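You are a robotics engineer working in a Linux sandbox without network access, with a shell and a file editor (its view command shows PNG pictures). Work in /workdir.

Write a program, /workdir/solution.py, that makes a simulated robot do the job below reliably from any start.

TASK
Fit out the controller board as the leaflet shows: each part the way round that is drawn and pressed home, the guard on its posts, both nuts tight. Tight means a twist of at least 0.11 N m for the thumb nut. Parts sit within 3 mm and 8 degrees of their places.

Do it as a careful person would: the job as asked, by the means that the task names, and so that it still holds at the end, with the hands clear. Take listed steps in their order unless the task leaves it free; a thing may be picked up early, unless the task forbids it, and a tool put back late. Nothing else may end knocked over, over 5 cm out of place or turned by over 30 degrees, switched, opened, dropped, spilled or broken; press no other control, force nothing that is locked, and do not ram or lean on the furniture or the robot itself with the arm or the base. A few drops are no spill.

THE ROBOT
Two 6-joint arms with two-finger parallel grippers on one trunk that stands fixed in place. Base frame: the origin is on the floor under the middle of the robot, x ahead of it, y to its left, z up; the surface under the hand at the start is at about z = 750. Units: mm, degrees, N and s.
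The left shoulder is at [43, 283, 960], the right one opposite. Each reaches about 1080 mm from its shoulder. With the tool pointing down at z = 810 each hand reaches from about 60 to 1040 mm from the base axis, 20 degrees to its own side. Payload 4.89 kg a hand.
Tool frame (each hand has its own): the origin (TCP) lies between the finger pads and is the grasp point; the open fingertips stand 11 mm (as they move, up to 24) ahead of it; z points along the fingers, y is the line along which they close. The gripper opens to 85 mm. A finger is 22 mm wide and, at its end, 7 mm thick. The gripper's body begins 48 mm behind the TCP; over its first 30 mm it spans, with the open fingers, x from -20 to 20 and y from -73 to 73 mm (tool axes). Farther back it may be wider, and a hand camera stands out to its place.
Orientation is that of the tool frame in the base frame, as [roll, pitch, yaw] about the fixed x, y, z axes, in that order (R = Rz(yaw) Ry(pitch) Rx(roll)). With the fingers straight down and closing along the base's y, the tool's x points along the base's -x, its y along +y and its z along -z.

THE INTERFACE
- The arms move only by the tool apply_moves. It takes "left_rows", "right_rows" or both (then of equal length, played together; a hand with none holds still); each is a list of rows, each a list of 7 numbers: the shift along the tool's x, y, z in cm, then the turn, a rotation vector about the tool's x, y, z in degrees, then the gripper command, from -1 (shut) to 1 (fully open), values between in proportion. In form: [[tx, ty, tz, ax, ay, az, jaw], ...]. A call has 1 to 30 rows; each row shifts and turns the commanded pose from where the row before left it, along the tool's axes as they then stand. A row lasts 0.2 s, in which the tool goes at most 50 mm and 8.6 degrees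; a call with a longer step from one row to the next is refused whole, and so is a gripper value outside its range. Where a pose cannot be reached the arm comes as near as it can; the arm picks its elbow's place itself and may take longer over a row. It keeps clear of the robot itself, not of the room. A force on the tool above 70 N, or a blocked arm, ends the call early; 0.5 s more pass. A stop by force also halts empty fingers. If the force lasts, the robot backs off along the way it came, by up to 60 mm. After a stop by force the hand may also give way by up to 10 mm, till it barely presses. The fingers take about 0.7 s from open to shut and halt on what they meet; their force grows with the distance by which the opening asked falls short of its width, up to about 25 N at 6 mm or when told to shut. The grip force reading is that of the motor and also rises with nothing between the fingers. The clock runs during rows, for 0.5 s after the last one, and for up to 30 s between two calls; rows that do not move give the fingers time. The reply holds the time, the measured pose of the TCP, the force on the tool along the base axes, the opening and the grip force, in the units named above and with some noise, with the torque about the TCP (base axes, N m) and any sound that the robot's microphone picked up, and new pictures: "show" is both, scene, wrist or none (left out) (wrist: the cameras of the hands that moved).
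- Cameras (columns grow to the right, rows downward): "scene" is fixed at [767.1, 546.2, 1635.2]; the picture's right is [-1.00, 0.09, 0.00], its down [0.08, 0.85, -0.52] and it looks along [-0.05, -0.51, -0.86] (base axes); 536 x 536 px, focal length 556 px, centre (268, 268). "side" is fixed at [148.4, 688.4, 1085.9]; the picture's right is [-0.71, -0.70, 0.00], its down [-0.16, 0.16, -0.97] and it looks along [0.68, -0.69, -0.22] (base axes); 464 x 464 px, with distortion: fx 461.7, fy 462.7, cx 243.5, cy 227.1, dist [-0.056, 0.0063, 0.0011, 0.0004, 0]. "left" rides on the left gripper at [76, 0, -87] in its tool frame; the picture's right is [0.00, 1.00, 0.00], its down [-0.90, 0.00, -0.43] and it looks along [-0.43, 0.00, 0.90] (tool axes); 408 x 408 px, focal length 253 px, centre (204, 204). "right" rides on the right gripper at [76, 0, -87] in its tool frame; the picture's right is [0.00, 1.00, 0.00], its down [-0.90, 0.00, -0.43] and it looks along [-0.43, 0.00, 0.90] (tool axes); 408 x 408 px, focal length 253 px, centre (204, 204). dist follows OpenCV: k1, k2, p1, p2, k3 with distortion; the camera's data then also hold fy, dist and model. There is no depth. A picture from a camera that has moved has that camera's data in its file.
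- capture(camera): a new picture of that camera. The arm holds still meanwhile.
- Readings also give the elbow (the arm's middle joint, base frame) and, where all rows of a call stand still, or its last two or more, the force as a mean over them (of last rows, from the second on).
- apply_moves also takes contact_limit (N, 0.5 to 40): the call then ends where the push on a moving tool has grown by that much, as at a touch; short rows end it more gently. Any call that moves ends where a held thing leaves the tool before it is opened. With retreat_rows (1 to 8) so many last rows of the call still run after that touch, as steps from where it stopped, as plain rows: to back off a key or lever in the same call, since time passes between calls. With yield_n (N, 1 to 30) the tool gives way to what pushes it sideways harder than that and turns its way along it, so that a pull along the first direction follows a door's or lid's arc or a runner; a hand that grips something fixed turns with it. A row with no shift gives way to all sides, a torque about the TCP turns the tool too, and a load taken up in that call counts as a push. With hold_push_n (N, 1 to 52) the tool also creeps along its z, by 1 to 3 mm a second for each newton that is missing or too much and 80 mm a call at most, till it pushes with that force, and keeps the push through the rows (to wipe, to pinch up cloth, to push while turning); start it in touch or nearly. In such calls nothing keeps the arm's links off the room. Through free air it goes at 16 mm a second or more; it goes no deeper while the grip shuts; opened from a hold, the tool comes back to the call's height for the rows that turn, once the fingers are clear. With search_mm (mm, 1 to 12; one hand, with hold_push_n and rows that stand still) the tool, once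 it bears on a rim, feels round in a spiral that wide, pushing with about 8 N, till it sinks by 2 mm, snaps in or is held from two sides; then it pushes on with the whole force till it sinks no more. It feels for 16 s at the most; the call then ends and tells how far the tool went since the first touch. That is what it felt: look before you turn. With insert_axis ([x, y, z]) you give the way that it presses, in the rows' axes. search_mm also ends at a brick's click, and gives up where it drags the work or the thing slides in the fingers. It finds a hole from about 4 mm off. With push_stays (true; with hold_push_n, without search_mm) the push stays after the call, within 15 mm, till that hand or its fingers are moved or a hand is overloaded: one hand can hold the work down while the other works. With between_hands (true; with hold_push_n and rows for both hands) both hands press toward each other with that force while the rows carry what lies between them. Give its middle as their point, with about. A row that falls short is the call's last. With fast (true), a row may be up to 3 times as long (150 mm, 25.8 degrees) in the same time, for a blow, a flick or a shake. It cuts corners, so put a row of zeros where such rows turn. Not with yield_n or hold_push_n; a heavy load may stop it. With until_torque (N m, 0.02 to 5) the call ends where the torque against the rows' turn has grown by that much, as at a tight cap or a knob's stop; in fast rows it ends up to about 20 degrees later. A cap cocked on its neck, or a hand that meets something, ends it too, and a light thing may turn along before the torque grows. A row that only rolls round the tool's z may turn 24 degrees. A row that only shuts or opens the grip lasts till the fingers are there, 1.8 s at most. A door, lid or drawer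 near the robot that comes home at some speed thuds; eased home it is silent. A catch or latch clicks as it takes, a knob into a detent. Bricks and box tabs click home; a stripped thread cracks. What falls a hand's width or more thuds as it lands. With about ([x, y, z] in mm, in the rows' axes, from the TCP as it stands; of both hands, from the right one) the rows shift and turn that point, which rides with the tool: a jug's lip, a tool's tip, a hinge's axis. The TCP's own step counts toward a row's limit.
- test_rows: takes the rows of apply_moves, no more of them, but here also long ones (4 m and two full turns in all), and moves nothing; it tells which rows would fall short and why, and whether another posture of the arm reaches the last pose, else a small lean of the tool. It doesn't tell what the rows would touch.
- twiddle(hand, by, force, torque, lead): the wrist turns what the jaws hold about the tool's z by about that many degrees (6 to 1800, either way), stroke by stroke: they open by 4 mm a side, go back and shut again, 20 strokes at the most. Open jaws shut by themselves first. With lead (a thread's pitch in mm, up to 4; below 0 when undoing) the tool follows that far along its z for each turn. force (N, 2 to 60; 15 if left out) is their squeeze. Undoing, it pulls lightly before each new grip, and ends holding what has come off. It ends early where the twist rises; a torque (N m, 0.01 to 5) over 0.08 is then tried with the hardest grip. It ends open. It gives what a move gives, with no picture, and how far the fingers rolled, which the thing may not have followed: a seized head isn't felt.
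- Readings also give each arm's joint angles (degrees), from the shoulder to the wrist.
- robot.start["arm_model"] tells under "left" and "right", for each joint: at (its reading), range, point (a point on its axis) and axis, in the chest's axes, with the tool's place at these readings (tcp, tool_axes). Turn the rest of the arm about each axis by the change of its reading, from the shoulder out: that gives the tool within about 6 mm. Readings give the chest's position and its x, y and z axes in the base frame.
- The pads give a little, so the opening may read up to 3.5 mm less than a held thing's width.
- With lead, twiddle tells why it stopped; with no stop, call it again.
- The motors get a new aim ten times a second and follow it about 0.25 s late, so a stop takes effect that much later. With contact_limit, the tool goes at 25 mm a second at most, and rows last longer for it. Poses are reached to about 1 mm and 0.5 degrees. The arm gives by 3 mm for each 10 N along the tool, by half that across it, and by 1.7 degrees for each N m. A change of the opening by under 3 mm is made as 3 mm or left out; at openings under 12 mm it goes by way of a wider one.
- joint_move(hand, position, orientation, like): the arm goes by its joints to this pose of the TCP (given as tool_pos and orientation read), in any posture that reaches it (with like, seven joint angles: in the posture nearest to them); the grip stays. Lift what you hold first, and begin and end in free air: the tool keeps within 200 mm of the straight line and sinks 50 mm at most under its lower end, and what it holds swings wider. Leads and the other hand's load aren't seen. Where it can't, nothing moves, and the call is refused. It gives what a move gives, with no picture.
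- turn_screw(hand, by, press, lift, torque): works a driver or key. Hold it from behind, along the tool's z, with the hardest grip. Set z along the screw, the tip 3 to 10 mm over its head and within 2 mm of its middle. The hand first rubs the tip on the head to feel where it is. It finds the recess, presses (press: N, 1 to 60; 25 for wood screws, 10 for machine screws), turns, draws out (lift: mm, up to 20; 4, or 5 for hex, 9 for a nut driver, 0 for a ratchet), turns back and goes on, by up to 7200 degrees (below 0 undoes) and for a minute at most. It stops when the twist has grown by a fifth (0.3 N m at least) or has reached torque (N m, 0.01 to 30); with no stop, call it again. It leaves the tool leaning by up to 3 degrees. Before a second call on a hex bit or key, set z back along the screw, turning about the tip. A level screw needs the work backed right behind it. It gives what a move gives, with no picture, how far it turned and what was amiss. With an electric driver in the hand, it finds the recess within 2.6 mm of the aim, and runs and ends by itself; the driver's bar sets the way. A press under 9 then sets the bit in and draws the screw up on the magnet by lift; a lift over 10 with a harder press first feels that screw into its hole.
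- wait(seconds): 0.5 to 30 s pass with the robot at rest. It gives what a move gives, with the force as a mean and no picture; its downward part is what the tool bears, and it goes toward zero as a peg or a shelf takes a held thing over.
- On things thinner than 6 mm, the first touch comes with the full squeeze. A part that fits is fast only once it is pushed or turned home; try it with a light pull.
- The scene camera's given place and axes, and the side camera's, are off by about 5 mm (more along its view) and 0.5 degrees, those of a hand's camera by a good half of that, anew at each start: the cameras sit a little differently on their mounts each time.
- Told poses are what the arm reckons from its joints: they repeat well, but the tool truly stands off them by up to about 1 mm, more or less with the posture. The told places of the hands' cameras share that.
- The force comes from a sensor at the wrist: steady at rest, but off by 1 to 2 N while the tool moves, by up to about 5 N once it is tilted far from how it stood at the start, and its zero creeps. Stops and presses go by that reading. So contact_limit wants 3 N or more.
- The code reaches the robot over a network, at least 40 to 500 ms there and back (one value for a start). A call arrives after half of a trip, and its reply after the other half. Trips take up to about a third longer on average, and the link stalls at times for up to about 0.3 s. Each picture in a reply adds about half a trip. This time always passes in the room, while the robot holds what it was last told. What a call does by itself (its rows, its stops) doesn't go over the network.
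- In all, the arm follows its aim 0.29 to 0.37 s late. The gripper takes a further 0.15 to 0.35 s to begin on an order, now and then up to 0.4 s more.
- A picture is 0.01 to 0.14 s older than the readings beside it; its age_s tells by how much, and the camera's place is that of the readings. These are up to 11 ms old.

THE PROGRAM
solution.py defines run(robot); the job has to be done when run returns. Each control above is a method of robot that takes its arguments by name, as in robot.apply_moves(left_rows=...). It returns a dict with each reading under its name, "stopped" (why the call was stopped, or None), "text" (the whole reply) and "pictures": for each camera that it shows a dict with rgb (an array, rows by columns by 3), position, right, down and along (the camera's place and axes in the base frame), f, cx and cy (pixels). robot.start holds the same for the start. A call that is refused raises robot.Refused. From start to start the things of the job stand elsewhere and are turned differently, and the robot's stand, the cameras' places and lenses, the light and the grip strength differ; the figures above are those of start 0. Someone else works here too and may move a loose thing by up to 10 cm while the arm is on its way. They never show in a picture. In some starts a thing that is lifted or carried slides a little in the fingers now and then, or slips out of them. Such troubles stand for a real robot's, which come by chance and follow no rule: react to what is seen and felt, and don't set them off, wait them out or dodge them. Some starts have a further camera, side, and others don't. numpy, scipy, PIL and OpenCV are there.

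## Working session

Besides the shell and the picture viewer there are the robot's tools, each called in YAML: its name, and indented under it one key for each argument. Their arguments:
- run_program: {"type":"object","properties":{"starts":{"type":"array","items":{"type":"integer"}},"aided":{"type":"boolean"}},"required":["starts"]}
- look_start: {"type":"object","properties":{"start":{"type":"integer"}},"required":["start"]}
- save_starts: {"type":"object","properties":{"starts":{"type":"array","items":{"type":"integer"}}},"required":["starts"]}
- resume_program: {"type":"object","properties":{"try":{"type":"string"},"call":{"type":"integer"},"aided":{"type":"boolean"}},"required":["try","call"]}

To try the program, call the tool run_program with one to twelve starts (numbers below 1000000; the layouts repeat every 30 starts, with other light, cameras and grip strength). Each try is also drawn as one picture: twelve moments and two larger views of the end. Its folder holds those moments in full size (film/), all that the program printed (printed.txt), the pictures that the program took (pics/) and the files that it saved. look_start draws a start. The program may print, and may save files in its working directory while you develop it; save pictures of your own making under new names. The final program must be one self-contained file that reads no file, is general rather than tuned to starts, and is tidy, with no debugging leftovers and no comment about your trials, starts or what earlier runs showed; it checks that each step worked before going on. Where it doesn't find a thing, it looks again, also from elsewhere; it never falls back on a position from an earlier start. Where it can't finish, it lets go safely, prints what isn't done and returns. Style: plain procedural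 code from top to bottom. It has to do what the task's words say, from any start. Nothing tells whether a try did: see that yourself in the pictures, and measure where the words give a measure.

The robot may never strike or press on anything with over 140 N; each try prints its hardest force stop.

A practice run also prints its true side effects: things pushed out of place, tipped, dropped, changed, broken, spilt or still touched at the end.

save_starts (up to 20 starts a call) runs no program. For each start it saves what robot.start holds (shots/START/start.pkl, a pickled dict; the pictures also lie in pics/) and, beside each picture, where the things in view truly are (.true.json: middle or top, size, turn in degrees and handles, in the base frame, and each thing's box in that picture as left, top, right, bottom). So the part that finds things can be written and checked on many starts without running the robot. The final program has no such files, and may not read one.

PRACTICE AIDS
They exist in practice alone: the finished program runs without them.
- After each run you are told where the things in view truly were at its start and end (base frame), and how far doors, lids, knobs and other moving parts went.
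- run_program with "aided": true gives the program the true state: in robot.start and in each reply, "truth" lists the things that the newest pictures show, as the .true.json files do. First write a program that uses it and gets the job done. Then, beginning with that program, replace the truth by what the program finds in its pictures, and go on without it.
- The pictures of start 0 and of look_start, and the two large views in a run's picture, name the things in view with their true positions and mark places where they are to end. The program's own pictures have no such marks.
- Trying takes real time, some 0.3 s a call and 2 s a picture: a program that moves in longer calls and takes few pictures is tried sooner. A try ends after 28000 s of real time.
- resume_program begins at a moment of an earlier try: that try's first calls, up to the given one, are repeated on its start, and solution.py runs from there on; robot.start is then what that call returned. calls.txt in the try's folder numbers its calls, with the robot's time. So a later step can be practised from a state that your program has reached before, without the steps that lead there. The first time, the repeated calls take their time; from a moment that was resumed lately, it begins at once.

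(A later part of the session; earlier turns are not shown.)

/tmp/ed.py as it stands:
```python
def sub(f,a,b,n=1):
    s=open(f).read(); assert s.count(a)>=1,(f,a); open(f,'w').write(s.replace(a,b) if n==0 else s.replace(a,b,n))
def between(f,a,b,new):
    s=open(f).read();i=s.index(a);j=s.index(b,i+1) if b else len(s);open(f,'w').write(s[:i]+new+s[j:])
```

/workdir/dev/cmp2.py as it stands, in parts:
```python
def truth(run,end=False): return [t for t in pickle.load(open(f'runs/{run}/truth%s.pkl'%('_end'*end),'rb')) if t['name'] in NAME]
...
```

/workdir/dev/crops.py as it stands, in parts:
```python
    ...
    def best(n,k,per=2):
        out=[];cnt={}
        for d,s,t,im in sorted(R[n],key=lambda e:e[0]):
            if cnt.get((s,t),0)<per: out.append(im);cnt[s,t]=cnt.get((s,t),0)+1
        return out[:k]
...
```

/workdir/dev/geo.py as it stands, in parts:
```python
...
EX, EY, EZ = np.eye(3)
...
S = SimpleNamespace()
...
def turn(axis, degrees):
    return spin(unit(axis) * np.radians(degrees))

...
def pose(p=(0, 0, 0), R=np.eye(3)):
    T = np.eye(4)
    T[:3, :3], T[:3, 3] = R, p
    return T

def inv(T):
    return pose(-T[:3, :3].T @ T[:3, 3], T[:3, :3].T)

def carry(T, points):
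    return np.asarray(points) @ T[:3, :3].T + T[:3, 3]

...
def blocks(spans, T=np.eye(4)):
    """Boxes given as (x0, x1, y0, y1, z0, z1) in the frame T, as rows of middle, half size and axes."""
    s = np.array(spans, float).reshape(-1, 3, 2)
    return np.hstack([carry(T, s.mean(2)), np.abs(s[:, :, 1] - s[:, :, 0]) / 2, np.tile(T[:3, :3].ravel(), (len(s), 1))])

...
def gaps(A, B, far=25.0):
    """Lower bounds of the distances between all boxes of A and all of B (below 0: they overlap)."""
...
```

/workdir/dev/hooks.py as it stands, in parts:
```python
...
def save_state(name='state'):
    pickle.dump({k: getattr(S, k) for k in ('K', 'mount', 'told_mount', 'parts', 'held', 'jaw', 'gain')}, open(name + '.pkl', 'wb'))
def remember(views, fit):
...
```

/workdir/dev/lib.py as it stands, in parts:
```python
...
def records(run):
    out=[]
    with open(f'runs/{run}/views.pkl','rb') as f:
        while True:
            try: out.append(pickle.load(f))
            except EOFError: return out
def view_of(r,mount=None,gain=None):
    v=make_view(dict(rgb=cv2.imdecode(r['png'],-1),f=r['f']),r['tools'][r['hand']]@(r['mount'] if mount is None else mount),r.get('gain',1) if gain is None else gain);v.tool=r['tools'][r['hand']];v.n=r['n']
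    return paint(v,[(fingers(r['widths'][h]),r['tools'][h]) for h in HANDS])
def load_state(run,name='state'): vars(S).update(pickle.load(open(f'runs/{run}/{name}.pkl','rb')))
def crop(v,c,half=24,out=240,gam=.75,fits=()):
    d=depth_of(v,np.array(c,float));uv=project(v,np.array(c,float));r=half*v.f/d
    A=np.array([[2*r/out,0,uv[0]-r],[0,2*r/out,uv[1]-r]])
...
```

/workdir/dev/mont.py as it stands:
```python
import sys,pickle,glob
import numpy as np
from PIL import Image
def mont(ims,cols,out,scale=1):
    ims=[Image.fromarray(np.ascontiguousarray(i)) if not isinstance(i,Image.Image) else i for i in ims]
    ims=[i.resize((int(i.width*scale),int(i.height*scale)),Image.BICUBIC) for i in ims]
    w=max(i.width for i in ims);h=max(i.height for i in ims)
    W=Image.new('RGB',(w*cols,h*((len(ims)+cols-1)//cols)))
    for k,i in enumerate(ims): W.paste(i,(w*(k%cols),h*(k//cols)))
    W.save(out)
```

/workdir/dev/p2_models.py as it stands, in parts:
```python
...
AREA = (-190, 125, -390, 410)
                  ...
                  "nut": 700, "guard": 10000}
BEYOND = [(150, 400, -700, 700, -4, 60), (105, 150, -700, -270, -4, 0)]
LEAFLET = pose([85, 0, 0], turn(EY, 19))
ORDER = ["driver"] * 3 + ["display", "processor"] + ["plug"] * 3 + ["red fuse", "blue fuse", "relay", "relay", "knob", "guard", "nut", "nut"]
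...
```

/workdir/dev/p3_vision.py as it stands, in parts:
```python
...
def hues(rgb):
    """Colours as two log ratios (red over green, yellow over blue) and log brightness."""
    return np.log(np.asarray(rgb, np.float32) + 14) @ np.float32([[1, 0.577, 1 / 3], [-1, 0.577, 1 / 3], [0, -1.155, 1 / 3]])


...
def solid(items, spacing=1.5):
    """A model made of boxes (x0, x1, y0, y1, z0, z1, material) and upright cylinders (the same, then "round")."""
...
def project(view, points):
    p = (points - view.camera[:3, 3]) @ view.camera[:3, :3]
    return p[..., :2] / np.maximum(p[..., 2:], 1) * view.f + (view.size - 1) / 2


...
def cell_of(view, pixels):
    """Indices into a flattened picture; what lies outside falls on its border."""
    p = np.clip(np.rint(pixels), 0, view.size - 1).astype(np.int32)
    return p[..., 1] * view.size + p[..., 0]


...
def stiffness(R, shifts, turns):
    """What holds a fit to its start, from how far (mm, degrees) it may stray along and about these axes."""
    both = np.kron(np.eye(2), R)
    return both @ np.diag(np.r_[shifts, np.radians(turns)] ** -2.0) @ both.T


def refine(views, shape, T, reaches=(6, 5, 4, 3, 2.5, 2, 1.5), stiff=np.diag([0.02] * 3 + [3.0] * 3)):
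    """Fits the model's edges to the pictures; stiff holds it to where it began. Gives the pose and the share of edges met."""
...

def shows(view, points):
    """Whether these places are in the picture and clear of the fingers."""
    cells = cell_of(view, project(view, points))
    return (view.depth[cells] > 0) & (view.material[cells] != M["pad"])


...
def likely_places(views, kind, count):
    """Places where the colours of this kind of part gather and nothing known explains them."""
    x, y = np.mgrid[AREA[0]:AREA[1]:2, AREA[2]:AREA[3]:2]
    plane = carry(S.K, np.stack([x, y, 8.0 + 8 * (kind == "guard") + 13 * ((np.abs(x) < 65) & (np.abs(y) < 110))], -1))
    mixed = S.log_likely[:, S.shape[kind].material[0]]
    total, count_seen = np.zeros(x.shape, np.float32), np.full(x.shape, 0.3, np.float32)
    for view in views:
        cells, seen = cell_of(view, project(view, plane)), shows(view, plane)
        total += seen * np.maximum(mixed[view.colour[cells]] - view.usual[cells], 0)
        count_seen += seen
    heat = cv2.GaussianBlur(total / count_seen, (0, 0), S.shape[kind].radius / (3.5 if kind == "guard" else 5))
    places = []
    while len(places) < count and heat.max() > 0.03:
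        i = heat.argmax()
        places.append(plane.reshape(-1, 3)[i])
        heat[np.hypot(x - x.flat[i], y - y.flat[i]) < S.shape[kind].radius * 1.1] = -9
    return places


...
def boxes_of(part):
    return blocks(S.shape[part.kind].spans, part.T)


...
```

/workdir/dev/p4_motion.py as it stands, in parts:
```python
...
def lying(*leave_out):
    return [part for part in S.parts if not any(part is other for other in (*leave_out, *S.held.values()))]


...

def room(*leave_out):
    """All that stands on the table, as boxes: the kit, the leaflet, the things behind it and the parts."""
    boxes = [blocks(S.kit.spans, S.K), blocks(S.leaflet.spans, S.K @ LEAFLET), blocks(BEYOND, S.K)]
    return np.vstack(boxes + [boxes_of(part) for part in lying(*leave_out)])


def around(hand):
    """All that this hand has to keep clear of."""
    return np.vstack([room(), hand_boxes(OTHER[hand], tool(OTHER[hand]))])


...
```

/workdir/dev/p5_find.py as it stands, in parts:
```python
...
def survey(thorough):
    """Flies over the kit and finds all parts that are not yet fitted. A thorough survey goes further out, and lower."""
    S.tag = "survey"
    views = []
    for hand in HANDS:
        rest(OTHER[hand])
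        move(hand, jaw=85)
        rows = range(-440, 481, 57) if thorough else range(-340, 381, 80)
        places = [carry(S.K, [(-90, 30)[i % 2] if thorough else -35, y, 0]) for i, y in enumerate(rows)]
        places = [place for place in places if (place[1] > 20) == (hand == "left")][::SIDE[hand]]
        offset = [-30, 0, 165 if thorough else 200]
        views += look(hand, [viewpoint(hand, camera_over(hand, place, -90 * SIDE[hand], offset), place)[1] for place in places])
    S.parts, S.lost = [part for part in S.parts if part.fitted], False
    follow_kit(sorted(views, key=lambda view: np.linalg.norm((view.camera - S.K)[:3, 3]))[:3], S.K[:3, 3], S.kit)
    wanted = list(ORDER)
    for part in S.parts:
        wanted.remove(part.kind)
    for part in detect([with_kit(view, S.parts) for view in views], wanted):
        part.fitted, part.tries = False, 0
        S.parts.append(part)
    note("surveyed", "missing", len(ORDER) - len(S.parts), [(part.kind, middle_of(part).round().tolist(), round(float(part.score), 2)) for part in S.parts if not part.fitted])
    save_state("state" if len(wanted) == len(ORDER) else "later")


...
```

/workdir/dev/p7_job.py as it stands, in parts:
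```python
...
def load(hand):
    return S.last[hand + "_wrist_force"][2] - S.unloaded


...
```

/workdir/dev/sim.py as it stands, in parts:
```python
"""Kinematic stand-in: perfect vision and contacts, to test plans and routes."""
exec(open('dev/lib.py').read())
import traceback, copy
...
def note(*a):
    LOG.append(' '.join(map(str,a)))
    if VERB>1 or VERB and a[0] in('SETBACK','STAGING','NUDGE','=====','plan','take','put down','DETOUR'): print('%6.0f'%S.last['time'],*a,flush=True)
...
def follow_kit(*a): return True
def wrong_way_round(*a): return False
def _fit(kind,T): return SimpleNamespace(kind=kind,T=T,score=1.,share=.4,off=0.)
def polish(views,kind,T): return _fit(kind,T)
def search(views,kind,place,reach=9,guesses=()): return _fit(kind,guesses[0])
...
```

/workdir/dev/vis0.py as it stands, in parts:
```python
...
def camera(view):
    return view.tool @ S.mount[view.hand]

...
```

View /workdir/pics/a.png

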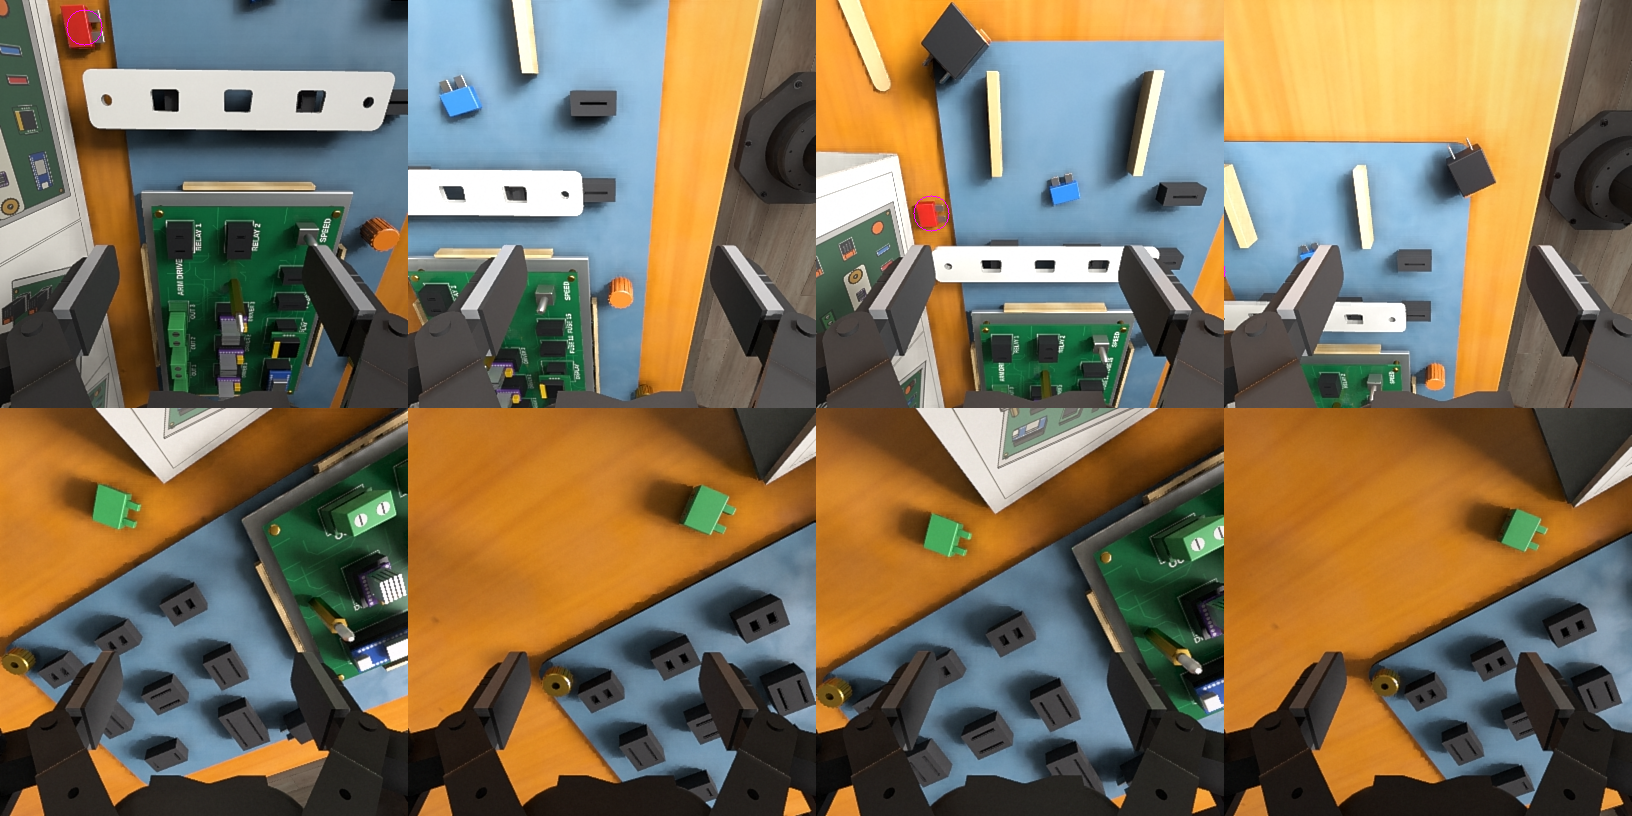

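```bash
cd /workdir; export OMP_NUM_THREADS=1; python -c "
import json;d=json.load(open('shots/0/pics/000_scene.true.json')) if 0 else None
import glob;print(glob.glob('shots/0/*')+glob.glob('shots/0/pics/*'))
import pickle;t=pickle.load(open('runs/017_start62/truth.pkl','rb'));t=t.get('things',t) if isinstance(t,dict) else t;print([x['name'] for x in t])"; cat > /tmp/v2.py <<'EOF'
exec(open('dev/lib.py').read())
ims=[]
for run in sys.argv[1:]:
    run=run.replace('runs/','');load_state(run,'state')
    R=[r for r in records(run) if r['tag']=='survey'][:10]
    x,y=np.mgrid[260:-40:-1,-420:420:1]; y=-y
    P=carry(S.K,np.stack([x,y,0*x-4],-1));acc=np.zeros(x.shape+(3,),'u1');best=np.full(x.shape,1e9)
    for r in R:
        v=view_of(r);uv=project(v,P).astype('f4');ok=shows(v,P);d=np.linalg.norm(P-v.camera[:3,3],axis=2)
        im=cv2.remap(v.rgb,uv,None,1);m=ok&(d<best);acc[m]=im[m];best[m]=d[m]
    for xx in (85,): acc[260-xx,::4]=(255,0,255)
    for yy in (-280,170): acc[::4,420-yy]=(255,0,255)
    cv2.putText(acc,run+str(S.K[:2,3].round()),(2,14),0,.5,(255,255,0));ims.append(acc)
while len(ims)%2: ims.append(0*ims[0])
cv2.imwrite('pics/a.png',np.vstack([np.hstack(ims[i:i+2]) for i in range(0,len(ims),2)])[:,:,::-1])
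EOF
python /tmp/v2.py runs/017_start6[0-9] 
```

```text
['shots/0/start.pkl', 'shots/0/pics', 'shots/0/pics/000_scene.png', 'shots/0/pics/000_left.json', 'shots/0/pics/000_left.png', 'shots/0/pics/000_side.true.json', 'shots/0/pics/000_scene.json', 'shots/0/pics/000_scene.true.json', 'shots/0/pics/000_right.true.json', 'shots/0/pics/000_right.png', 'shots/0/pics/000_left.true.json', 'shots/0/pics/000_side.json', 'shots/0/pics/000_right.json', 'shots/0/pics/000_side.png']
['driver guard', 'processor module', 'display module', 'driver module', 'driver module', 'driver module', 'terminal plug', 'terminal plug', 'terminal plug', 'red fuse', 'blue fuse', 'relay', 'relay', 'speed knob', 'thumb nut', 'thumb nut']
```

View /workdir/pics/a.png

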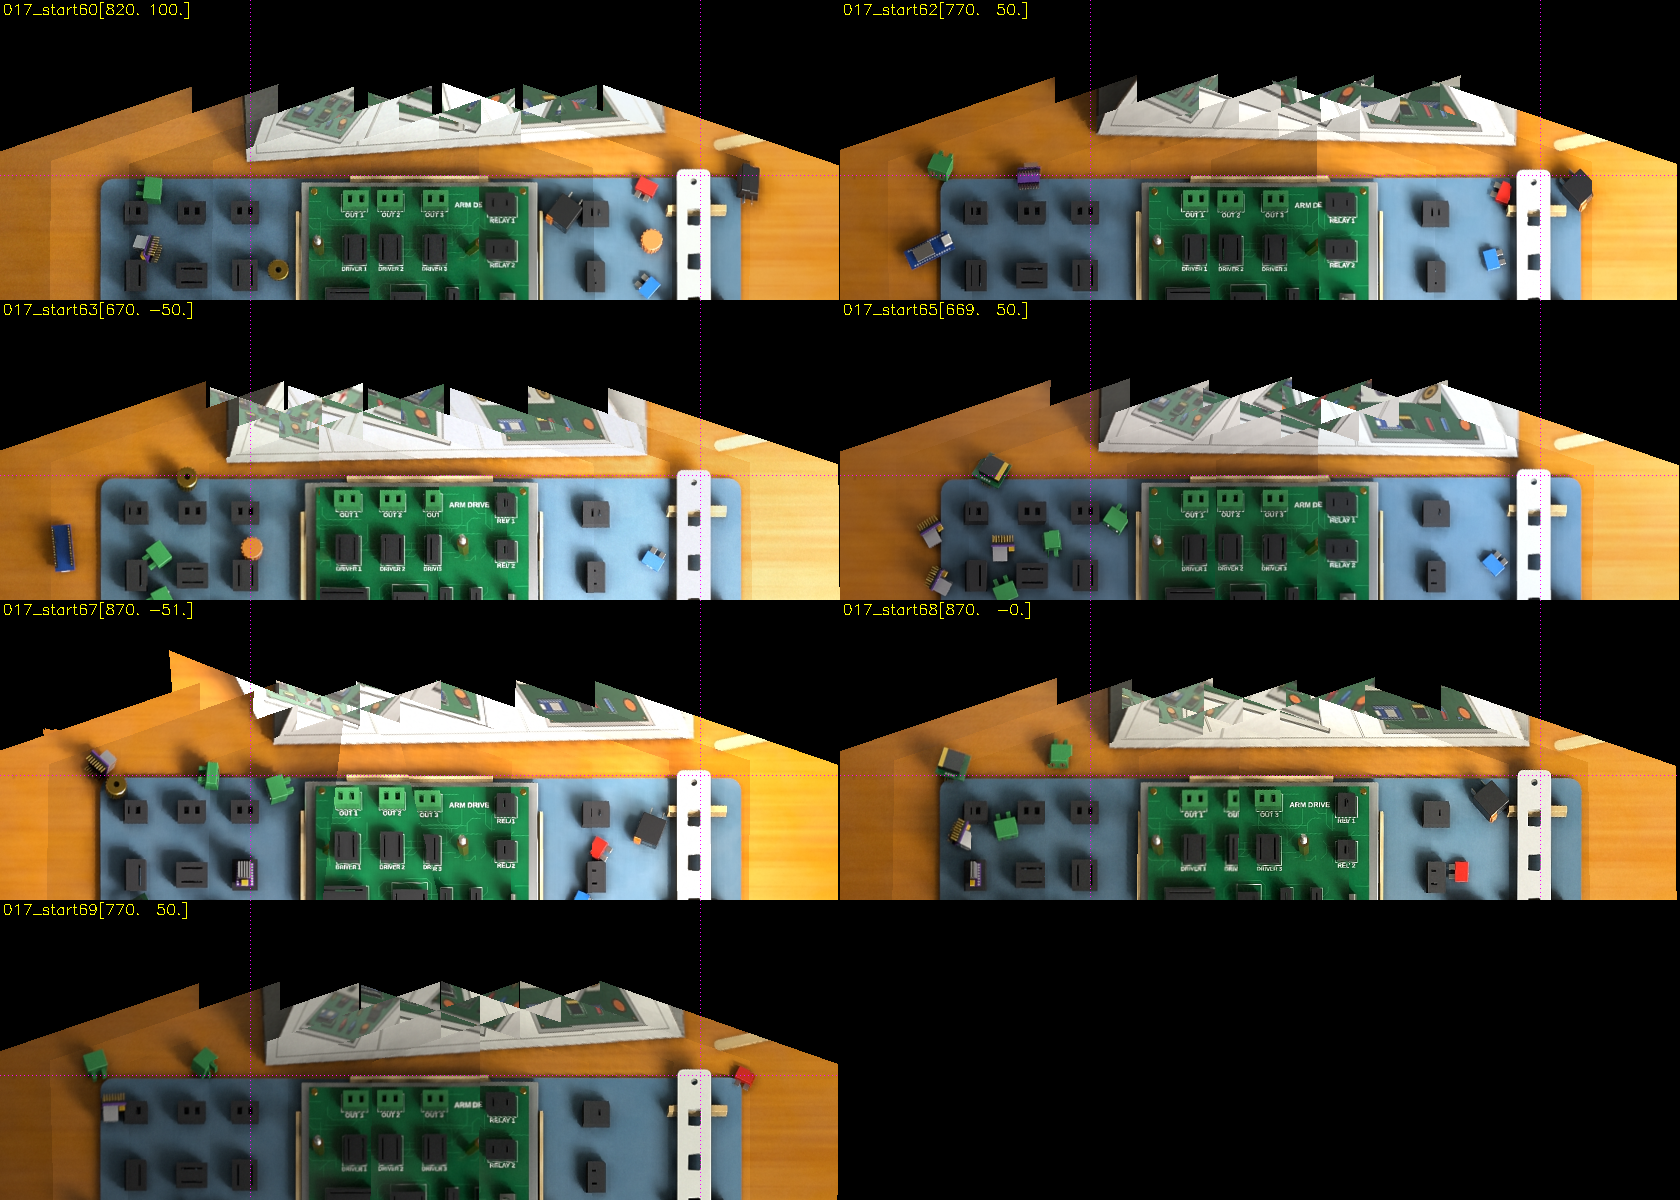

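```bash
cd /workdir; export OMP_NUM_THREADS=1; grep -n "LEAFLET\|S.leaflet\|AREA" dev/p*.py dev/hooks.py | cut -c1-170; cat > /tmp/v3.py <<'EOF'
exec(open('dev/lib.py').read())
def find_leaflet(views):
    x, y = np.mgrid[70:170:1.5, -340:270:1.5]
    plane = carry(S.K, np.stack([x, y, 0 * x - 4], -1))
    seen = np.array([shows(view, plane) for view in views])
    tints = [np.abs(hues(view.rgb.reshape(-1, 3)[cell_of(view, project(view, plane))])[..., 1]) for view in views]
    paper = (np.float32(seen) * np.clip(1 - np.array(tints) / 0.35, -1, 1)).sum(0) / (seen.sum(0) + 0.1)
    best = (0, None)
    for yaw in np.arange(-10, 10.1, 0.5):
        u, v = np.moveaxis(np.moveaxis(np.mgrid[-54:55:1.5, -240:241:1.5], 0, -1) @ turn(EZ, yaw)[:2, :2], -1, 0)
        inside = (u > 0) & (np.abs(v) < 210)
        band = (np.abs(u) < 8) * np.where(inside, 1, -1)
        score = cv2.filter2D(paper.astype(np.float32), -1, (band / np.abs(band).sum()).astype(np.float32), borderType=cv2.BORDER_CONSTANT)
        i = score.argmax()
        if score.flat[i] > best[0]:
            best = (score.flat[i], pose([x.flat[i], y.flat[i], -4], turn(EZ, yaw) @ turn(EY, 19)), yaw)
    return best
plate=solid([(0,3,-210,210,0,297,'white')],6)
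ims=[]
for run in sys.argv[1:]:
    run=run.replace('runs/','');load_state(run,'state')
    R=records(run);V=[view_of(r) for r in R if r['tag']=='survey'][:10]
    t0=time.time();s,L,yaw=find_leaflet(V);t1=time.time()-t0
    C=[view_of(r,S.mount[r['hand']]) for r in R if r['tag']=='cal']
    T,share=refine(V+C,plate,S.K@L,(8,6,5,4,3,2,2),stiffness(np.eye(3),(5,5,1),(3,3,2)))
    U=inv(S.K)@T
    print(run,round(s,2),L[:2,3],yaw,'%.1fs'%t1,'| fit',U[:3,3],Rotation.from_matrix(U[:3,:3]).as_euler('xyz',degrees=True),round(share,2),flush=True)
EOF
(python /tmp/v3.py runs/017_start* & python /tmp/v3.py runs/016_start*; wait)
```

```text
dev/p2_models.py:10:AREA = (-190, 125, -390, 410)
dev/p2_models.py:52:LEAFLET = pose([85, 0, 0], turn(EY, 19))
dev/p3_vision.py:472:    x, y = np.mgrid[AREA[0]:AREA[1]:2, AREA[2]:AREA[3]:2]
dev/p3_vision.py:531:    S.leaflet = solid([(0, 200, -280, 170, -10, 330, "pad")], 200)
dev/p4_motion.py:71:    boxes = [blocks(S.kit.spans, S.K), blocks(S.leaflet.spans, S.K @ LEAFLET), blocks(BEYOND, S.K)]
dev/p4_motion.py:190:    return paint(view, [(S.kit, S.K), (S.leaflet, S.K @ LEAFLET)] + [(S.shape[part.kind], part.T) for part in parts])
017_start60 0.85 [113.5 -38.5] 4.0 0.2s | fit [110.86 -35.93  -0.8 ] [ 0.02 21.24  3.93] 0.49
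016_start61 0.78 [113.5 -16. ] 0.5 0.2s | fit [111.58 -15.04  -1.36] [ 0.29 21.12  0.76] 0.31
016_start64 0.79 [106. -16.] -2.5 0.2s | fit [104.72 -14.31  -1.06] [ 0.24 21.41 -2.12] 0.44
016_start66 0.73 [113.5 -23.5] 0.0 0.2s | fit [111.15 -22.85  -0.31] [ 0.01 22.06  0.31] 0.35
017_start62 0.82 [121.  -44.5] -1.5 0.2s | fit [118.11 -45.01  -0.43] [ 0.2  21.62 -1.38] 0.43
016_start77 0.81 [112. -64.] 1.0 0.2s | fit [110.03 -63.66  -0.5 ] [-0.03 21.38  0.67] 0.53
017_start63 0.87 [101.5 -17.5] 1.0 0.2s | fit [ 99.47 -16.89  -0.65] [-0.17 21.48  0.8 ] 0.47
016_start78 0.81 [106. -19.] 1.5 0.2s | fit [103.1  -17.02  -0.38] [-0.01 22.15  1.16] 0.32
017_start65 0.86 [106.  -47.5] -0.5 0.2s | fit [103.64 -47.84  -0.23] [ 0.03 21.7  -0.75] 0.41
016_start79 0.84 [106.  -56.5] 1.0 0.2s | fit [103.8  -56.19  -0.77] [ 0.41 21.43  1.22] 0.49
017_start67 0.84 [118.  -62.5] 1.0 0.1s | fit [117.57 -62.4   -2.4 ] [ 0.47 20.23  1.39] 0.38
016_start80 0.74 [107.5 -29.5] -3.0 0.2s | fit [105.74 -26.33  -0.29] [ 0.04 20.9  -2.86] 0.46
017_start68 0.78 [113.5 -59.5] 0.5 0.2s | fit [110.76 -58.11  -0.2 ] [ 0.01 21.8   0.2 ] 0.46
016_start81 0.68 [106.  -65.5] 1.0 0.2s | fit [103.52 -64.77  -0.42] [ 0.25 21.46  1.03] 0.57
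017_start69 0.8 [109. -55.] 4.0 0.2s | fit [106.52 -54.61  -0.21] [ 0.04 21.9   3.81] 0.46
017_start70 0.86 [ 97.  -32.5] 0.5 0.2s | fit [ 95.11 -32.74  -0.79] [ 0.08 22.17  0.81] 0.46
017_start71 0.77 [118. -58.] -1.5 0.2s | fit [114.65 -59.82  -0.19] [-0.04 21.98 -1.49] 0.45
016_start82 0.82 [113.5 -58. ] -3.0 0.2s | fit [110.34 -58.73  -0.38] [ 0.1  21.72 -2.86] 0.38
017_start72 0.85 [104.5  -4. ] -1.0 0.2s | fit [101.72  -3.55  -0.18] [-0.16 22.03 -1.19] 0.53
017_start73 0.78 [119.5 -16. ] -3.0 0.2s | fit [116.85 -15.72  -0.75] [-0.36 21.58 -3.5 ] 0.49
016_start83 0.79 [116.5 -10. ] 3.5 0.2s | fit [113.88  -9.36  -1.03] [ 0.11 21.39  3.45] 0.49
017_start74 0.74 [118. -37.] 0.0 0.1s | fit [115.47 -36.93  -0.16] [-0.32 21.63 -0.66] 0.29
016_start84 0.72 [110.5 -14.5] 1.0 0.2s | fit [107.88 -13.39  -0.44] [ 0.19 21.94  1.36] 0.29
016_start85 0.85 [118. -34.] -1.5 0.2s | fit [116.36 -33.15  -1.18] [ 0.08 21.   -1.32] 0.43
```

```bash
cd /workdir/dev; export OMP_NUM_THREADS=1; cat > /tmp/e3.py <<'EOF'
exec(open('/tmp/ed.py').read())
sub('p2_models.py','AREA = (-190, 125, -390, 410)\n','')
between('p2_models.py','BEYOND =','ORDER =','''BEYOND = [(150, 400, y, y + 100, -4, 60) for y in range(-700, 700, 100)] + [(105, 150, -500, -280, -4, 0)]
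LEAFLET = [(0, 200, -215, 215, -10, 330, "pad")]
''')
sub('p3_vision.py','S.leaflet = solid([(0, 200, -280, 170, -10, 330, "pad")], 200)','S.leaflet, S.leaflet_pose = solid(LEAFLET, 200), pose([80, -35, 0], turn(EY, 21))')
sub('p3_vision.py','x, y = np.mgrid[AREA[0]:AREA[1]:2, AREA[2]:AREA[3]:2]','x, y = np.mgrid[-190:200:2, -480:520:2]')
sub('p3_vision.py','''    heat = cv2.GaussianBlur(total / count_seen, (0, 0),''','''    total[(x > 125) | (np.abs(y - 10) > 400)] *= 0.4
    heat = cv2.GaussianBlur(total / count_seen, (0, 0),''')
sub('p3_vision.py','def shows(view','''def find_leaflet(views):
    """The leaflet's pose on the kit, from where its pale foot meets the table. None if that does not show."""
    x, y = np.mgrid[70:170:1.5, -340:270:1.5]
    plane = carry(S.K, np.stack([x, y, 0 * x - 4], -1))
    seen = np.array([shows(view, plane) for view in views])
    tints = np.array([hues(view.rgb.reshape(-1, 3)[cell_of(view, project(view, plane))])[..., 1] for view in views])
    pale = ((seen * np.clip(1 - np.abs(tints) / 0.35, -1, 1)).sum(0) / (seen.sum(0) + 0.1)).astype(np.float32)
    best = (0.5, None)
    for yaw in np.arange(-10, 10.1, 0.5):
        u, v = np.tensordot(turn(EZ, -yaw)[:2, :2], np.mgrid[-54:55:1.5, -240:241:1.5], 1)
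        band = (np.abs(u) < 8) * np.where((u > 0) & (np.abs(v) < 210), 1, -1)
        score = cv2.filter2D(pale, -1, np.float32(band / np.abs(band).sum()), borderType=cv2.BORDER_CONSTANT)
        i = score.argmax()
        if score.flat[i] > best[0]:
            best = (score.flat[i], pose([x.flat[i] - 5.5, y.flat[i], 0], turn(EZ, yaw) @ turn(EY, 21)))
    return best[1]


def shows(view''')
sub('p4_motion.py','S.K @ LEAFLET','S.K @ S.leaflet_pose',0)
between('p4_motion.py','def room(','def around','''def room(*leave_out):
    """All that stands on the table, as boxes: the kit, the leaflet, the parts, and the unknown ground behind, except where a part lies."""
    beyond = blocks(BEYOND, S.K)
    for part in lying():
        beyond = beyond[gaps(beyond, boxes_of(part)[:1], 0)[:, 0] > 8]
    boxes = [blocks(S.kit.spans, S.K), blocks(S.leaflet.spans, S.K @ S.leaflet_pose), beyond]
    return np.vstack(boxes + [boxes_of(part) for part in lying(*leave_out)])


''')
sub('p5_find.py','''    wanted = list(ORDER)
''','''    seen, wanted = find_leaflet(views), list(ORDER)
    S.leaflet_pose = S.leaflet_pose if seen is None else seen
    note("leaflet", seen is not None and seen[:3, 3])
''')
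sub('hooks.py',"'jaw', 'gain')","'jaw', 'gain', 'leaflet_pose')")
sub('lib.py',"""def load_state(run,name='state'): vars(S).update(pickle.load(open(f'runs/{run}/{name}.pkl','rb')))""","""def load_state(run,name='state'):
    d=pickle.load(open(f'runs/{run}/{name}.pkl','rb'));vars(S).update(d)
    if 'leaflet_pose' not in d: S.leaflet_pose=find_leaflet([view_of(r) for r in [r for r in records(run) if r['tag']=='survey'][:10]])""")
sub('sim.py',"def wrong_way_round(*a): return False","def wrong_way_round(*a): return False\n_fl=find_leaflet\ndef find_leaflet(views): return _fl(views) if hasattr(views[0],'rgb') else None")
EOF
python /tmp/e3.py; cd ..; sed -n '/===== red fuse/,/===== relay/p' runs/017_start65/log.txt | cut -c1-200 | head -70; grep -A14 "===== nut" runs/017_start63/log.txt | cut -c1-200|tail -30;  grep -B6 -A12 "cannot take" runs/017_start71/log.txt | cut -c1-200
```

```text
  771.8 ===== red fuse call 314
  782.3 inspect red fuse left [574.21 114.34 756.44] moved [0.64 0.51 0.41] 0.5 tilt 90.0 score 1.09 0.39 ('red fuse', [575.0, 114.0, 757.0], -17.0, 90)
  782.3 plan red fuse right 19.1 10 [-0. -1.  0.] [12.   -1.99  2.55] 17.0
  796.7 glance red fuse [ 0.3  -0.46  0.18] 0.0 score 1.01 0.35
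  806.4 shut 13.4 19.1 25.3 [1.0, -1.1, 0.4]
  809.3 SETBACK red fuse the fingers did not get hold of the red fuse
  819.5 inspect red fuse left [575.11 111.51 756.22] moved [ 0.87 -2.86 -0.38] 0.9 tilt 90.0 score 1.01 0.34 ('red fuse', [576.0, 111.0, 757.0], -14.0, 90)
  819.5 plan red fuse right 19.1 10 [-0. -1.  0.] [12.   -1.99  2.55] 17.6
  832.2 glance red fuse [ 0.11 -0.24  0.07] 0.0 score 0.98 0.33
  841.5 shut 12.8 19.1 25.5 [-0.3, -0.1, 4.2]
  844.9 SETBACK red fuse the fingers did not get hold of the red fuse
  854.8 inspect red fuse left [575.72 109.56 756.68] moved [ 0.71 -1.92  0.36] 0.0 tilt 90.0 score 1.06 0.37 ('red fuse', [576.0, 109.0, 757.0], -14.0, 90)
  854.8 plan red fuse left 19.1 10 [-0. -1.  0.] [12.   -1.99  2.55] 16.9
  864.2 glance red fuse [ 0.33 -0.45  0.22] 0.0 score 1.02 0.36
  873.4 shut 4.8 19.1 11.3 [-0.6, 3.0, 8.9]
  877.1 SETBACK red fuse the fingers did not get hold of the red fuse
  886.7 inspect red fuse left [576.26 101.76 756.24] moved [ 0.49 -7.93 -0.19] 0.5 tilt 90.0 score 1.11 0.4 ('red fuse', [577.0, 101.0, 757.0], -20.0, 90)
  886.7 NUDGE red fuse right [-0.26 -0.97  0.  ] 0.0 -6.4
  914.9 inspect red fuse left [574.99  90.95 756.42] moved [ 1.78  1.25 -0.04] 1.3 tilt 90.0 score 0.97 0.31 ('red fuse', [576.0, 91.0, 757.0], -14.0, 90)
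  914.9 plan red fuse right 19.1 10 [-0. -1.  0.] [12.   -1.99  2.55] 17.3
  926.6 glance red fuse [ 0.01 -0.1   0.  ] 0.0 score 0.95 0.31
  935.3 shut 19.2 19.1 22.5 [0.4, -1.3, 0.3]
  951.2 other hand sees [-0.53 -0.77 -0.55] [-5.88 -0.17 -1.63] score 0.61 0.27
  970.2 other hand sees [-0.44 -1.04  0.67] [-4.9  -0.62  0.12] score 0.62 0.38
  970.2 take 5.5 [ 0.5   0.   -0.87] [-8.7   0.    1.11] 21.2
  983.6 shut 6.1 5.5 25.4 [-0.6, 1.9, -1.6]
  996.2 glance red fuse [0.01 0.05 0.  ] 0.0 score 0.37 0.15
  998.3 homed (0, 0) [0.28 0.28 8.51] [-0.17  0.    0.17] 19.1
 1004.1       >> apply_moves heard: snap
 1007.6    bear 6.6:2 5.4:6 3.6:9 3.2:14 2.4:16 0.0:13* 0.0:16* -0.1:20*
 1011.1 IN red fuse [ 0.18 -0.22 -0.09]
 1016.2 glance red fuse [0.29 0.11 0.13] 0.0 score 0.65 0.32
 1016.2 SEATED red fuse ('red fuse', [630.0, 22.0, 779.0], 90.0, 1) wanted [629.29  22.55 777.5 ]
 1016.2 ===== blue fuse call 403
 1029.1 inspect blue fuse right [ 665.84 -184.29  757.51] moved [-0.49  0.15  0.71] 0.5 tilt 90.0 score 1.17 0.39 ('blue fuse', [666.0, -184.0, 757.0], -9.0, 90)
 1029.1 plan blue fuse right 19.1 10 [-0. -1.  0.] [-14.    -2.49   2.55] 18.1
 1038.4 glance blue fuse [ 0.1  -0.08  0.04] 0.0 score 1.11 0.36
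 1044.1       >> apply_moves stopped in row 2 (right hand): the held thing left the tool; the commanded pose is now the measured one
 1047.7 shut 13.4 19.1 28.3 [-0.4, -0.4, 2.3]
 1050.8 SETBACK blue fuse the fingers did not get hold of the blue fuse
 1059.4 inspect blue fuse right [ 666.6  -186.04  756.91] moved [ 0.91 -1.91 -0.4 ] 0.8 tilt 90.0 score 1.18 0.4 ('blue fuse', [667.0, -186.0, 757.0], -6.0, 90)
 1059.4 plan blue fuse right 19.1 10 [-0. -1.  0.] [-14.    -1.99   2.55] 18.8
 1068.3 glance blue fuse [ 0.08 -0.19  0.03] 0.0 score 1.24 0.44
 1078.3 shut 18.9 19.1 22.2 [0.6, -1.6, 0.2]
 1091.8 other hand sees [0.27 0.09 1.  ] [ 0.39 -0.59 -0.67] score 0.59 0.3
 1091.8 take 5.5 [-0.5   0.   -0.87] [8.46 0.   4.71] 17.1
 1102.9 shut 5.8 5.5 26.2 [-0.5, 2.5, -2.4]
 1112.0 glance blue fuse [0.15 0.32 0.11] 0.0 score 0.07 0.17
 1117.2 homed (0, 0) [-0.08 -0.64  9.02] [ 0.09 -0.11 -0.29] 19.0
 1126.5    bear 6.8:2 5.8:7 4.8:11 3.6:14 1.8:14 -0.7:13 -1.1:16 -1.6:18
 1130.0 IN blue fuse [-2.78 -0.64 -1.58]
 1141.1       >> apply_moves heard: snap
 1148.1    bear 5.3:4 4.8:10 4.7:16 -0.9:10* -1.0:16* -1.2:22* -1.5:28* -1.6:30* -1.6:33*
 1148.1 pressed -1.61 0 [-3.4, 2.8, 32.2]
 1155.4 glance blue fuse [ 0.36 -0.14  0.18] 0.0 score 0.71 0.33
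 1155.4 SEATED blue fuse ('blue fuse', [630.0, -6.0, 779.0], -90.0, 0) wanted [630.09  -4.66 778.35]
 1155.4 ===== relay call 470
 1570.7 inspect nut left [745.44 184.62 759.43] moved [-0.38  0.54  1.19] 0.0 tilt 0.0 score 0.91 0.29 ('thumb nut', [746.0, 185.0, 760.0], 70.0, 0)
 1570.7 plan nut left 19.4 10 [ 0.  0. -1.] [0.  0.  3.3] 12.4
 1583.3 glance nut [ 0.23 -0.03  0.13] 0.0 score 1.02 0.36
 1593.2 shut 19.7 19.4 41.9 [0.6, -0.7, 0.2]
 1597.5 glance nut [0.97 0.07 0.7 ] 0.0 score 0.82 0.27
 1610.4 other hand sees [-0.15  0.32  2.22] [-0.31 -0.81  4.9 ] score 0.59 0.31
 1620.2 glance nut [0.76 0.03 0.54] 0.0 score 0.98 0.34
 1626.3 homed (0, 0) [ 0.05  0.68 10.35] [-0.23  0.21 -0.22] 6
 1634.7    bear 8.5:-0 6.6:0 5.5:4 5.5:4 5.5:4 5.4:10
 1637.6 IN nut [-0.15  0.28  5.35]
 1703.9 twiddle None 1040.0 [  5.08 100.14  81.17] [0.7, 0.1, 0.1]
 1767.7 twiddle None 900.0 [  6.09 100.84  81.17] [0.8, -0.9, -0.6]
 1767.7       >> twiddle fingers rolled: 0.0 | strokes: 0 | stopped: the grip shut on nothing
 1769.6 twiddle the grip shut on nothing 0.0 [  6.89 100.53  84.77] [0.5, -0.5, -0.1]
--
 1838.3 ===== nut call 618
 1850.3 inspect nut left [544.89  21.51 757.17] moved [0.3  0.1  0.29] 4.3 tilt 28.6 score 0.66 0.25 ('thumb nut', [545.0, 22.0, 758.0], 100.0, 32)
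 1850.3 plan nut left 19.4 10 [ 0. -0. -1.] [ 0.  -0.   5.8] 18.0
 1858.8 glance nut [-0.08 -0.07 -0.05] 0.0 score 0.93 0.33
 1868.8 shut 20.4 19.4 43.8 [0.2, -0.8, -0.2]
 1873.4 glance nut [-0.57 -0.03 -0.39] 0.0 score 0.6 0.19
 1879.6 homed (0, 0) [-0.52  0.29 10.99] [ 0.  -0.6 -0. ] 6
 1886.5    bear 8.7:-0 6.6:0 5.8:1 5.3:3 4.9:5
 1887.9 IN nut [0.18 0.09 4.89]
 1953.7 twiddle None 1050.0 [  6.23 -43.22  80.23] [-0.2, -0.3, 0.0]
 2017.7 twiddle None 900.0 [  6.23 -43.32  79.03] [0.8, -0.5, 0.1]
 2017.7       >> twiddle fingers rolled: 224.0 | strokes: 4 | stopped: the twist at the wrist rose to the torque asked for
 2053.5 twiddle the twist at the wrist rose to the torque asked for 224.0 [  6.13 -43.22  78.33] [0.2, -0.3, 0.1]
 2059.5 glance nut [ 0.07 -0.03  0.03] 0.0 score 1.06 0.42
 2059.5 SEATED nut ('thumb nut', [678.0, -93.0, 808.0], 62.0, 0) wanted [677.12 -93.66 807.48]
  791.6 kit [ 0.11  1.02 -0.11] [-0.    0.    0.01] 0.15
  791.6 kit [ 0.11  1.02 -0.11] [-0.    0.    0.01] 0.15
  791.6 glance red fuse [0.04 1.31 0.01] 0.0 score 1.08 0.41
  800.7 shut 19.2 19.1 26.9 [1.0, -0.5, -1.0]
  816.6 other hand sees [ 1.13  0.65 -1.69] [-5.99 -0.84  0.55] score 0.41 0.37
  840.8 other hand sees [-1.25  1.21 -0.04] [-5.33  1.57 -0.48] score 0.72 0.4
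  840.8 SETBACK red fuse the other hand cannot take the red fuse
  863.3 put down [ 710.89 -171.09  756.6 ] [0.19 0.54 2.79] 0
  878.8 inspect red fuse right [ 711.21 -170.98  756.68] moved [ 0.84 -1.24 -0.24] 0.7 tilt 90.0 score 0.96 0.32 ('red fuse', [712.0, -172.0, 757.0], 2.0, 90)
  878.8 plan red fuse right 19.0 10 [ 0. -1.  0.] [ 0.   -1.24 -5.95] 13.3
  887.7 glance red fuse [-0.24 -0.02 -0.15] 0.0 score 1.02 0.4
  896.8 shut 18.9 19.0 28.0 [0.0, -0.2, -0.3]
  912.6 other hand sees [ 1.44 -0.96 -0.75] [-0.16 -0.62  0.92] score 0.77 0.48
  929.5 other hand sees [ 1.69 -0.19 -0.49] [-0.31 -0.32  0.76] score 0.77 0.51
  929.5 take 5.5 [ 0.  0. -1.] [-0.    0.    6.98] 6.5
  941.2 shut 5.6 5.5 32.0 [1.0, -0.8, 0.5]
  951.2 kit [ 0.34 -1.67 -0.31] [-0.   -0.    0.05] 0.47
  951.2 glance red fuse [-0.19  0.   -0.13] 0.1 score 0.31 0.17
  956.5 homed (0, 0) [-0.19  0.09  8.74] [ 0.   -0.02 -0.04] 20.0
```

```bash
cd /workdir; awk '$1>1768 && $1<1839' runs/017_start63/log.txt | cut -c1-200; cat runs/017_*/log.txt | grep review | tr -d '[]' | sed 's/ fuse/fuse/' | awk '{d=sqrt($4*$4+$5*$5+$6*$6); k=$3; n[k]++; if(d>D[k])D[k]=d; if($7>A[k])A[k]=$7; if(!(k in m)||$8<m[k])m[k]=$8; if(!(k in s)||$9<s[k])s[k]=$9; if(!(k in c)||$10<c[k])c[k]=$10} END{for(k in n) print k,n[k],"maxd",D[k],"maxa",A[k],"minscore",m[k],"minshare",s[k],"mincol",c[k]}'; grep review runs/017_start65/log.txt
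```

```text
 1769.6 twiddle the grip shut on nothing 0.0 [  6.89 100.53  84.77] [0.5, -0.5, -0.1]
 1773.8 SETBACK nut the nut does not sit right
 1786.8 inspect nut left [676.06  50.28 807.63] moved [-0.8   0.24  0.25] 0.0 tilt 0.0 score 1.01 0.36 ('thumb nut', [677.0, 51.0, 808.0], -92.0, 0)
 1805.3 shut 19.7 19.4 43.4 [-0.7, 2.1, -0.4]
 1805.3       >> twiddle fingers rolled: 220.0 | strokes: 4 | stopped: the twist at the wrist rose to the torque asked for
 1832.4 twiddle the twist at the wrist rose to the torque asked for 220.0 [  6.65 100.66  73.82] [0.5, -0.5, 0.1]
 1838.3 glance nut [0.02 0.08 0.01] 0.0 score 1.07 0.42
 1838.3 FINISHED nut ('thumb nut', [677.0, 50.0, 808.0], 23.0, 0) wanted [676.52  50.32 807.56]
 1838.3 ===== nut call 618
processor 12 maxd 1.43098 maxa 3.9 minscore 0.96 minshare 0.26 mincol 1.28
display 12 maxd 0.880625 maxa 3.3 minscore 0.39 minshare 0.16 mincol 0.25
guard 12 maxd 0.725052 maxa 3.0 minscore 0.62 minshare 0.22 mincol 0.53
bluefuse 12 maxd 0.99564 maxa 3.7 minscore 0.57 minshare 0.24 mincol 0.4
driver 36 maxd 5.11865 maxa 22.8 minscore 0.24 minshare 0.18 mincol 0.03
redfuse 11 maxd 2.10526 maxa 6.3 minscore 0.52 minshare 0.21 mincol 0.3
relay 24 maxd 3.87932 maxa 6.8 minscore 0.2 minshare 0.2 mincol -0.04
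nut 24 maxd 0.670895 maxa 8.0 minscore 0.58 minshare 0.28 mincol 0.35
knob 12 maxd 0.80287 maxa 4.0 minscore 0.38 minshare 0.19 mincol 0.19
plug 35 maxd 0.946414 maxa 3.8 minscore 0.48 minshare 0.33 mincol 0.14
 1974.0 review guard [ 0.36  0.52 -0.26] 1.1 0.8 0.38 0.58
 1974.0 review processor [-0.3  -0.3   0.44] 1.7 1.06 0.31 1.35
 1974.0 review plug [-0.03  0.11 -0.28] 3.0 0.53 0.33 0.24
 1974.0 review driver [-1.12 -0.42  0.82] 12.6 0.35 0.27 0.08
 1974.0 review plug [-0.04 -0.22 -0.03] 2.0 0.57 0.45 0.19
 1974.0 review blue fuse [-0.71  0.21  0.4 ] 1.5 0.91 0.41 0.71
 1974.0 review driver [-1.38 -0.35  2.12] 4.2 0.39 0.3 0.1
 1974.0 review red fuse [-0.4  -0.1   0.87] 2.7 0.74 0.36 0.51
 1974.0 review driver [-1.63  0.07  1.  ] 7.5 0.39 0.32 0.09
 1974.0 review display [ 0.48 -0.08 -0.48] 1.7 0.49 0.23 0.31
 1974.0 review knob [-0.38 -0.23 -0.17] 1.7 0.87 0.3 0.91
 1974.0 review plug [-0.31 -0.23  0.16] 1.7 0.57 0.45 0.19
 1974.0 review relay [ 0.33 -0.53 -0.82] 0.9 0.27 0.24 0.02
 1974.0 review relay [-0.26  0.34  1.28] 2.8 0.38 0.27 0.11
 1974.0 review nut [ 0.05 -0.11 -0.07] 2.0 0.73 0.38 0.46
 1974.0 review nut [ 0.19 -0.32 -0.52] 1.2 0.98 0.34 1.06
```

```bash
cd /workdir; export OMP_NUM_THREADS=1; cat > /tmp/v4.py <<'EOF'
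exec(open('dev/lib.py').read())
ims=[]
for run in sys.argv[1:]:
    ims+=[cv2.imdecode(r['png'],-1) for r in records(run) if r['tag']=='review']
cv2.imwrite('pics/a.png',np.vstack([np.hstack(ims[i:i+3]) for i in range(0,len(ims),3)])[:,:,::-1])
EOF
python /tmp/v4.py 017_start65 017_start68
```

```text
(no output)
```

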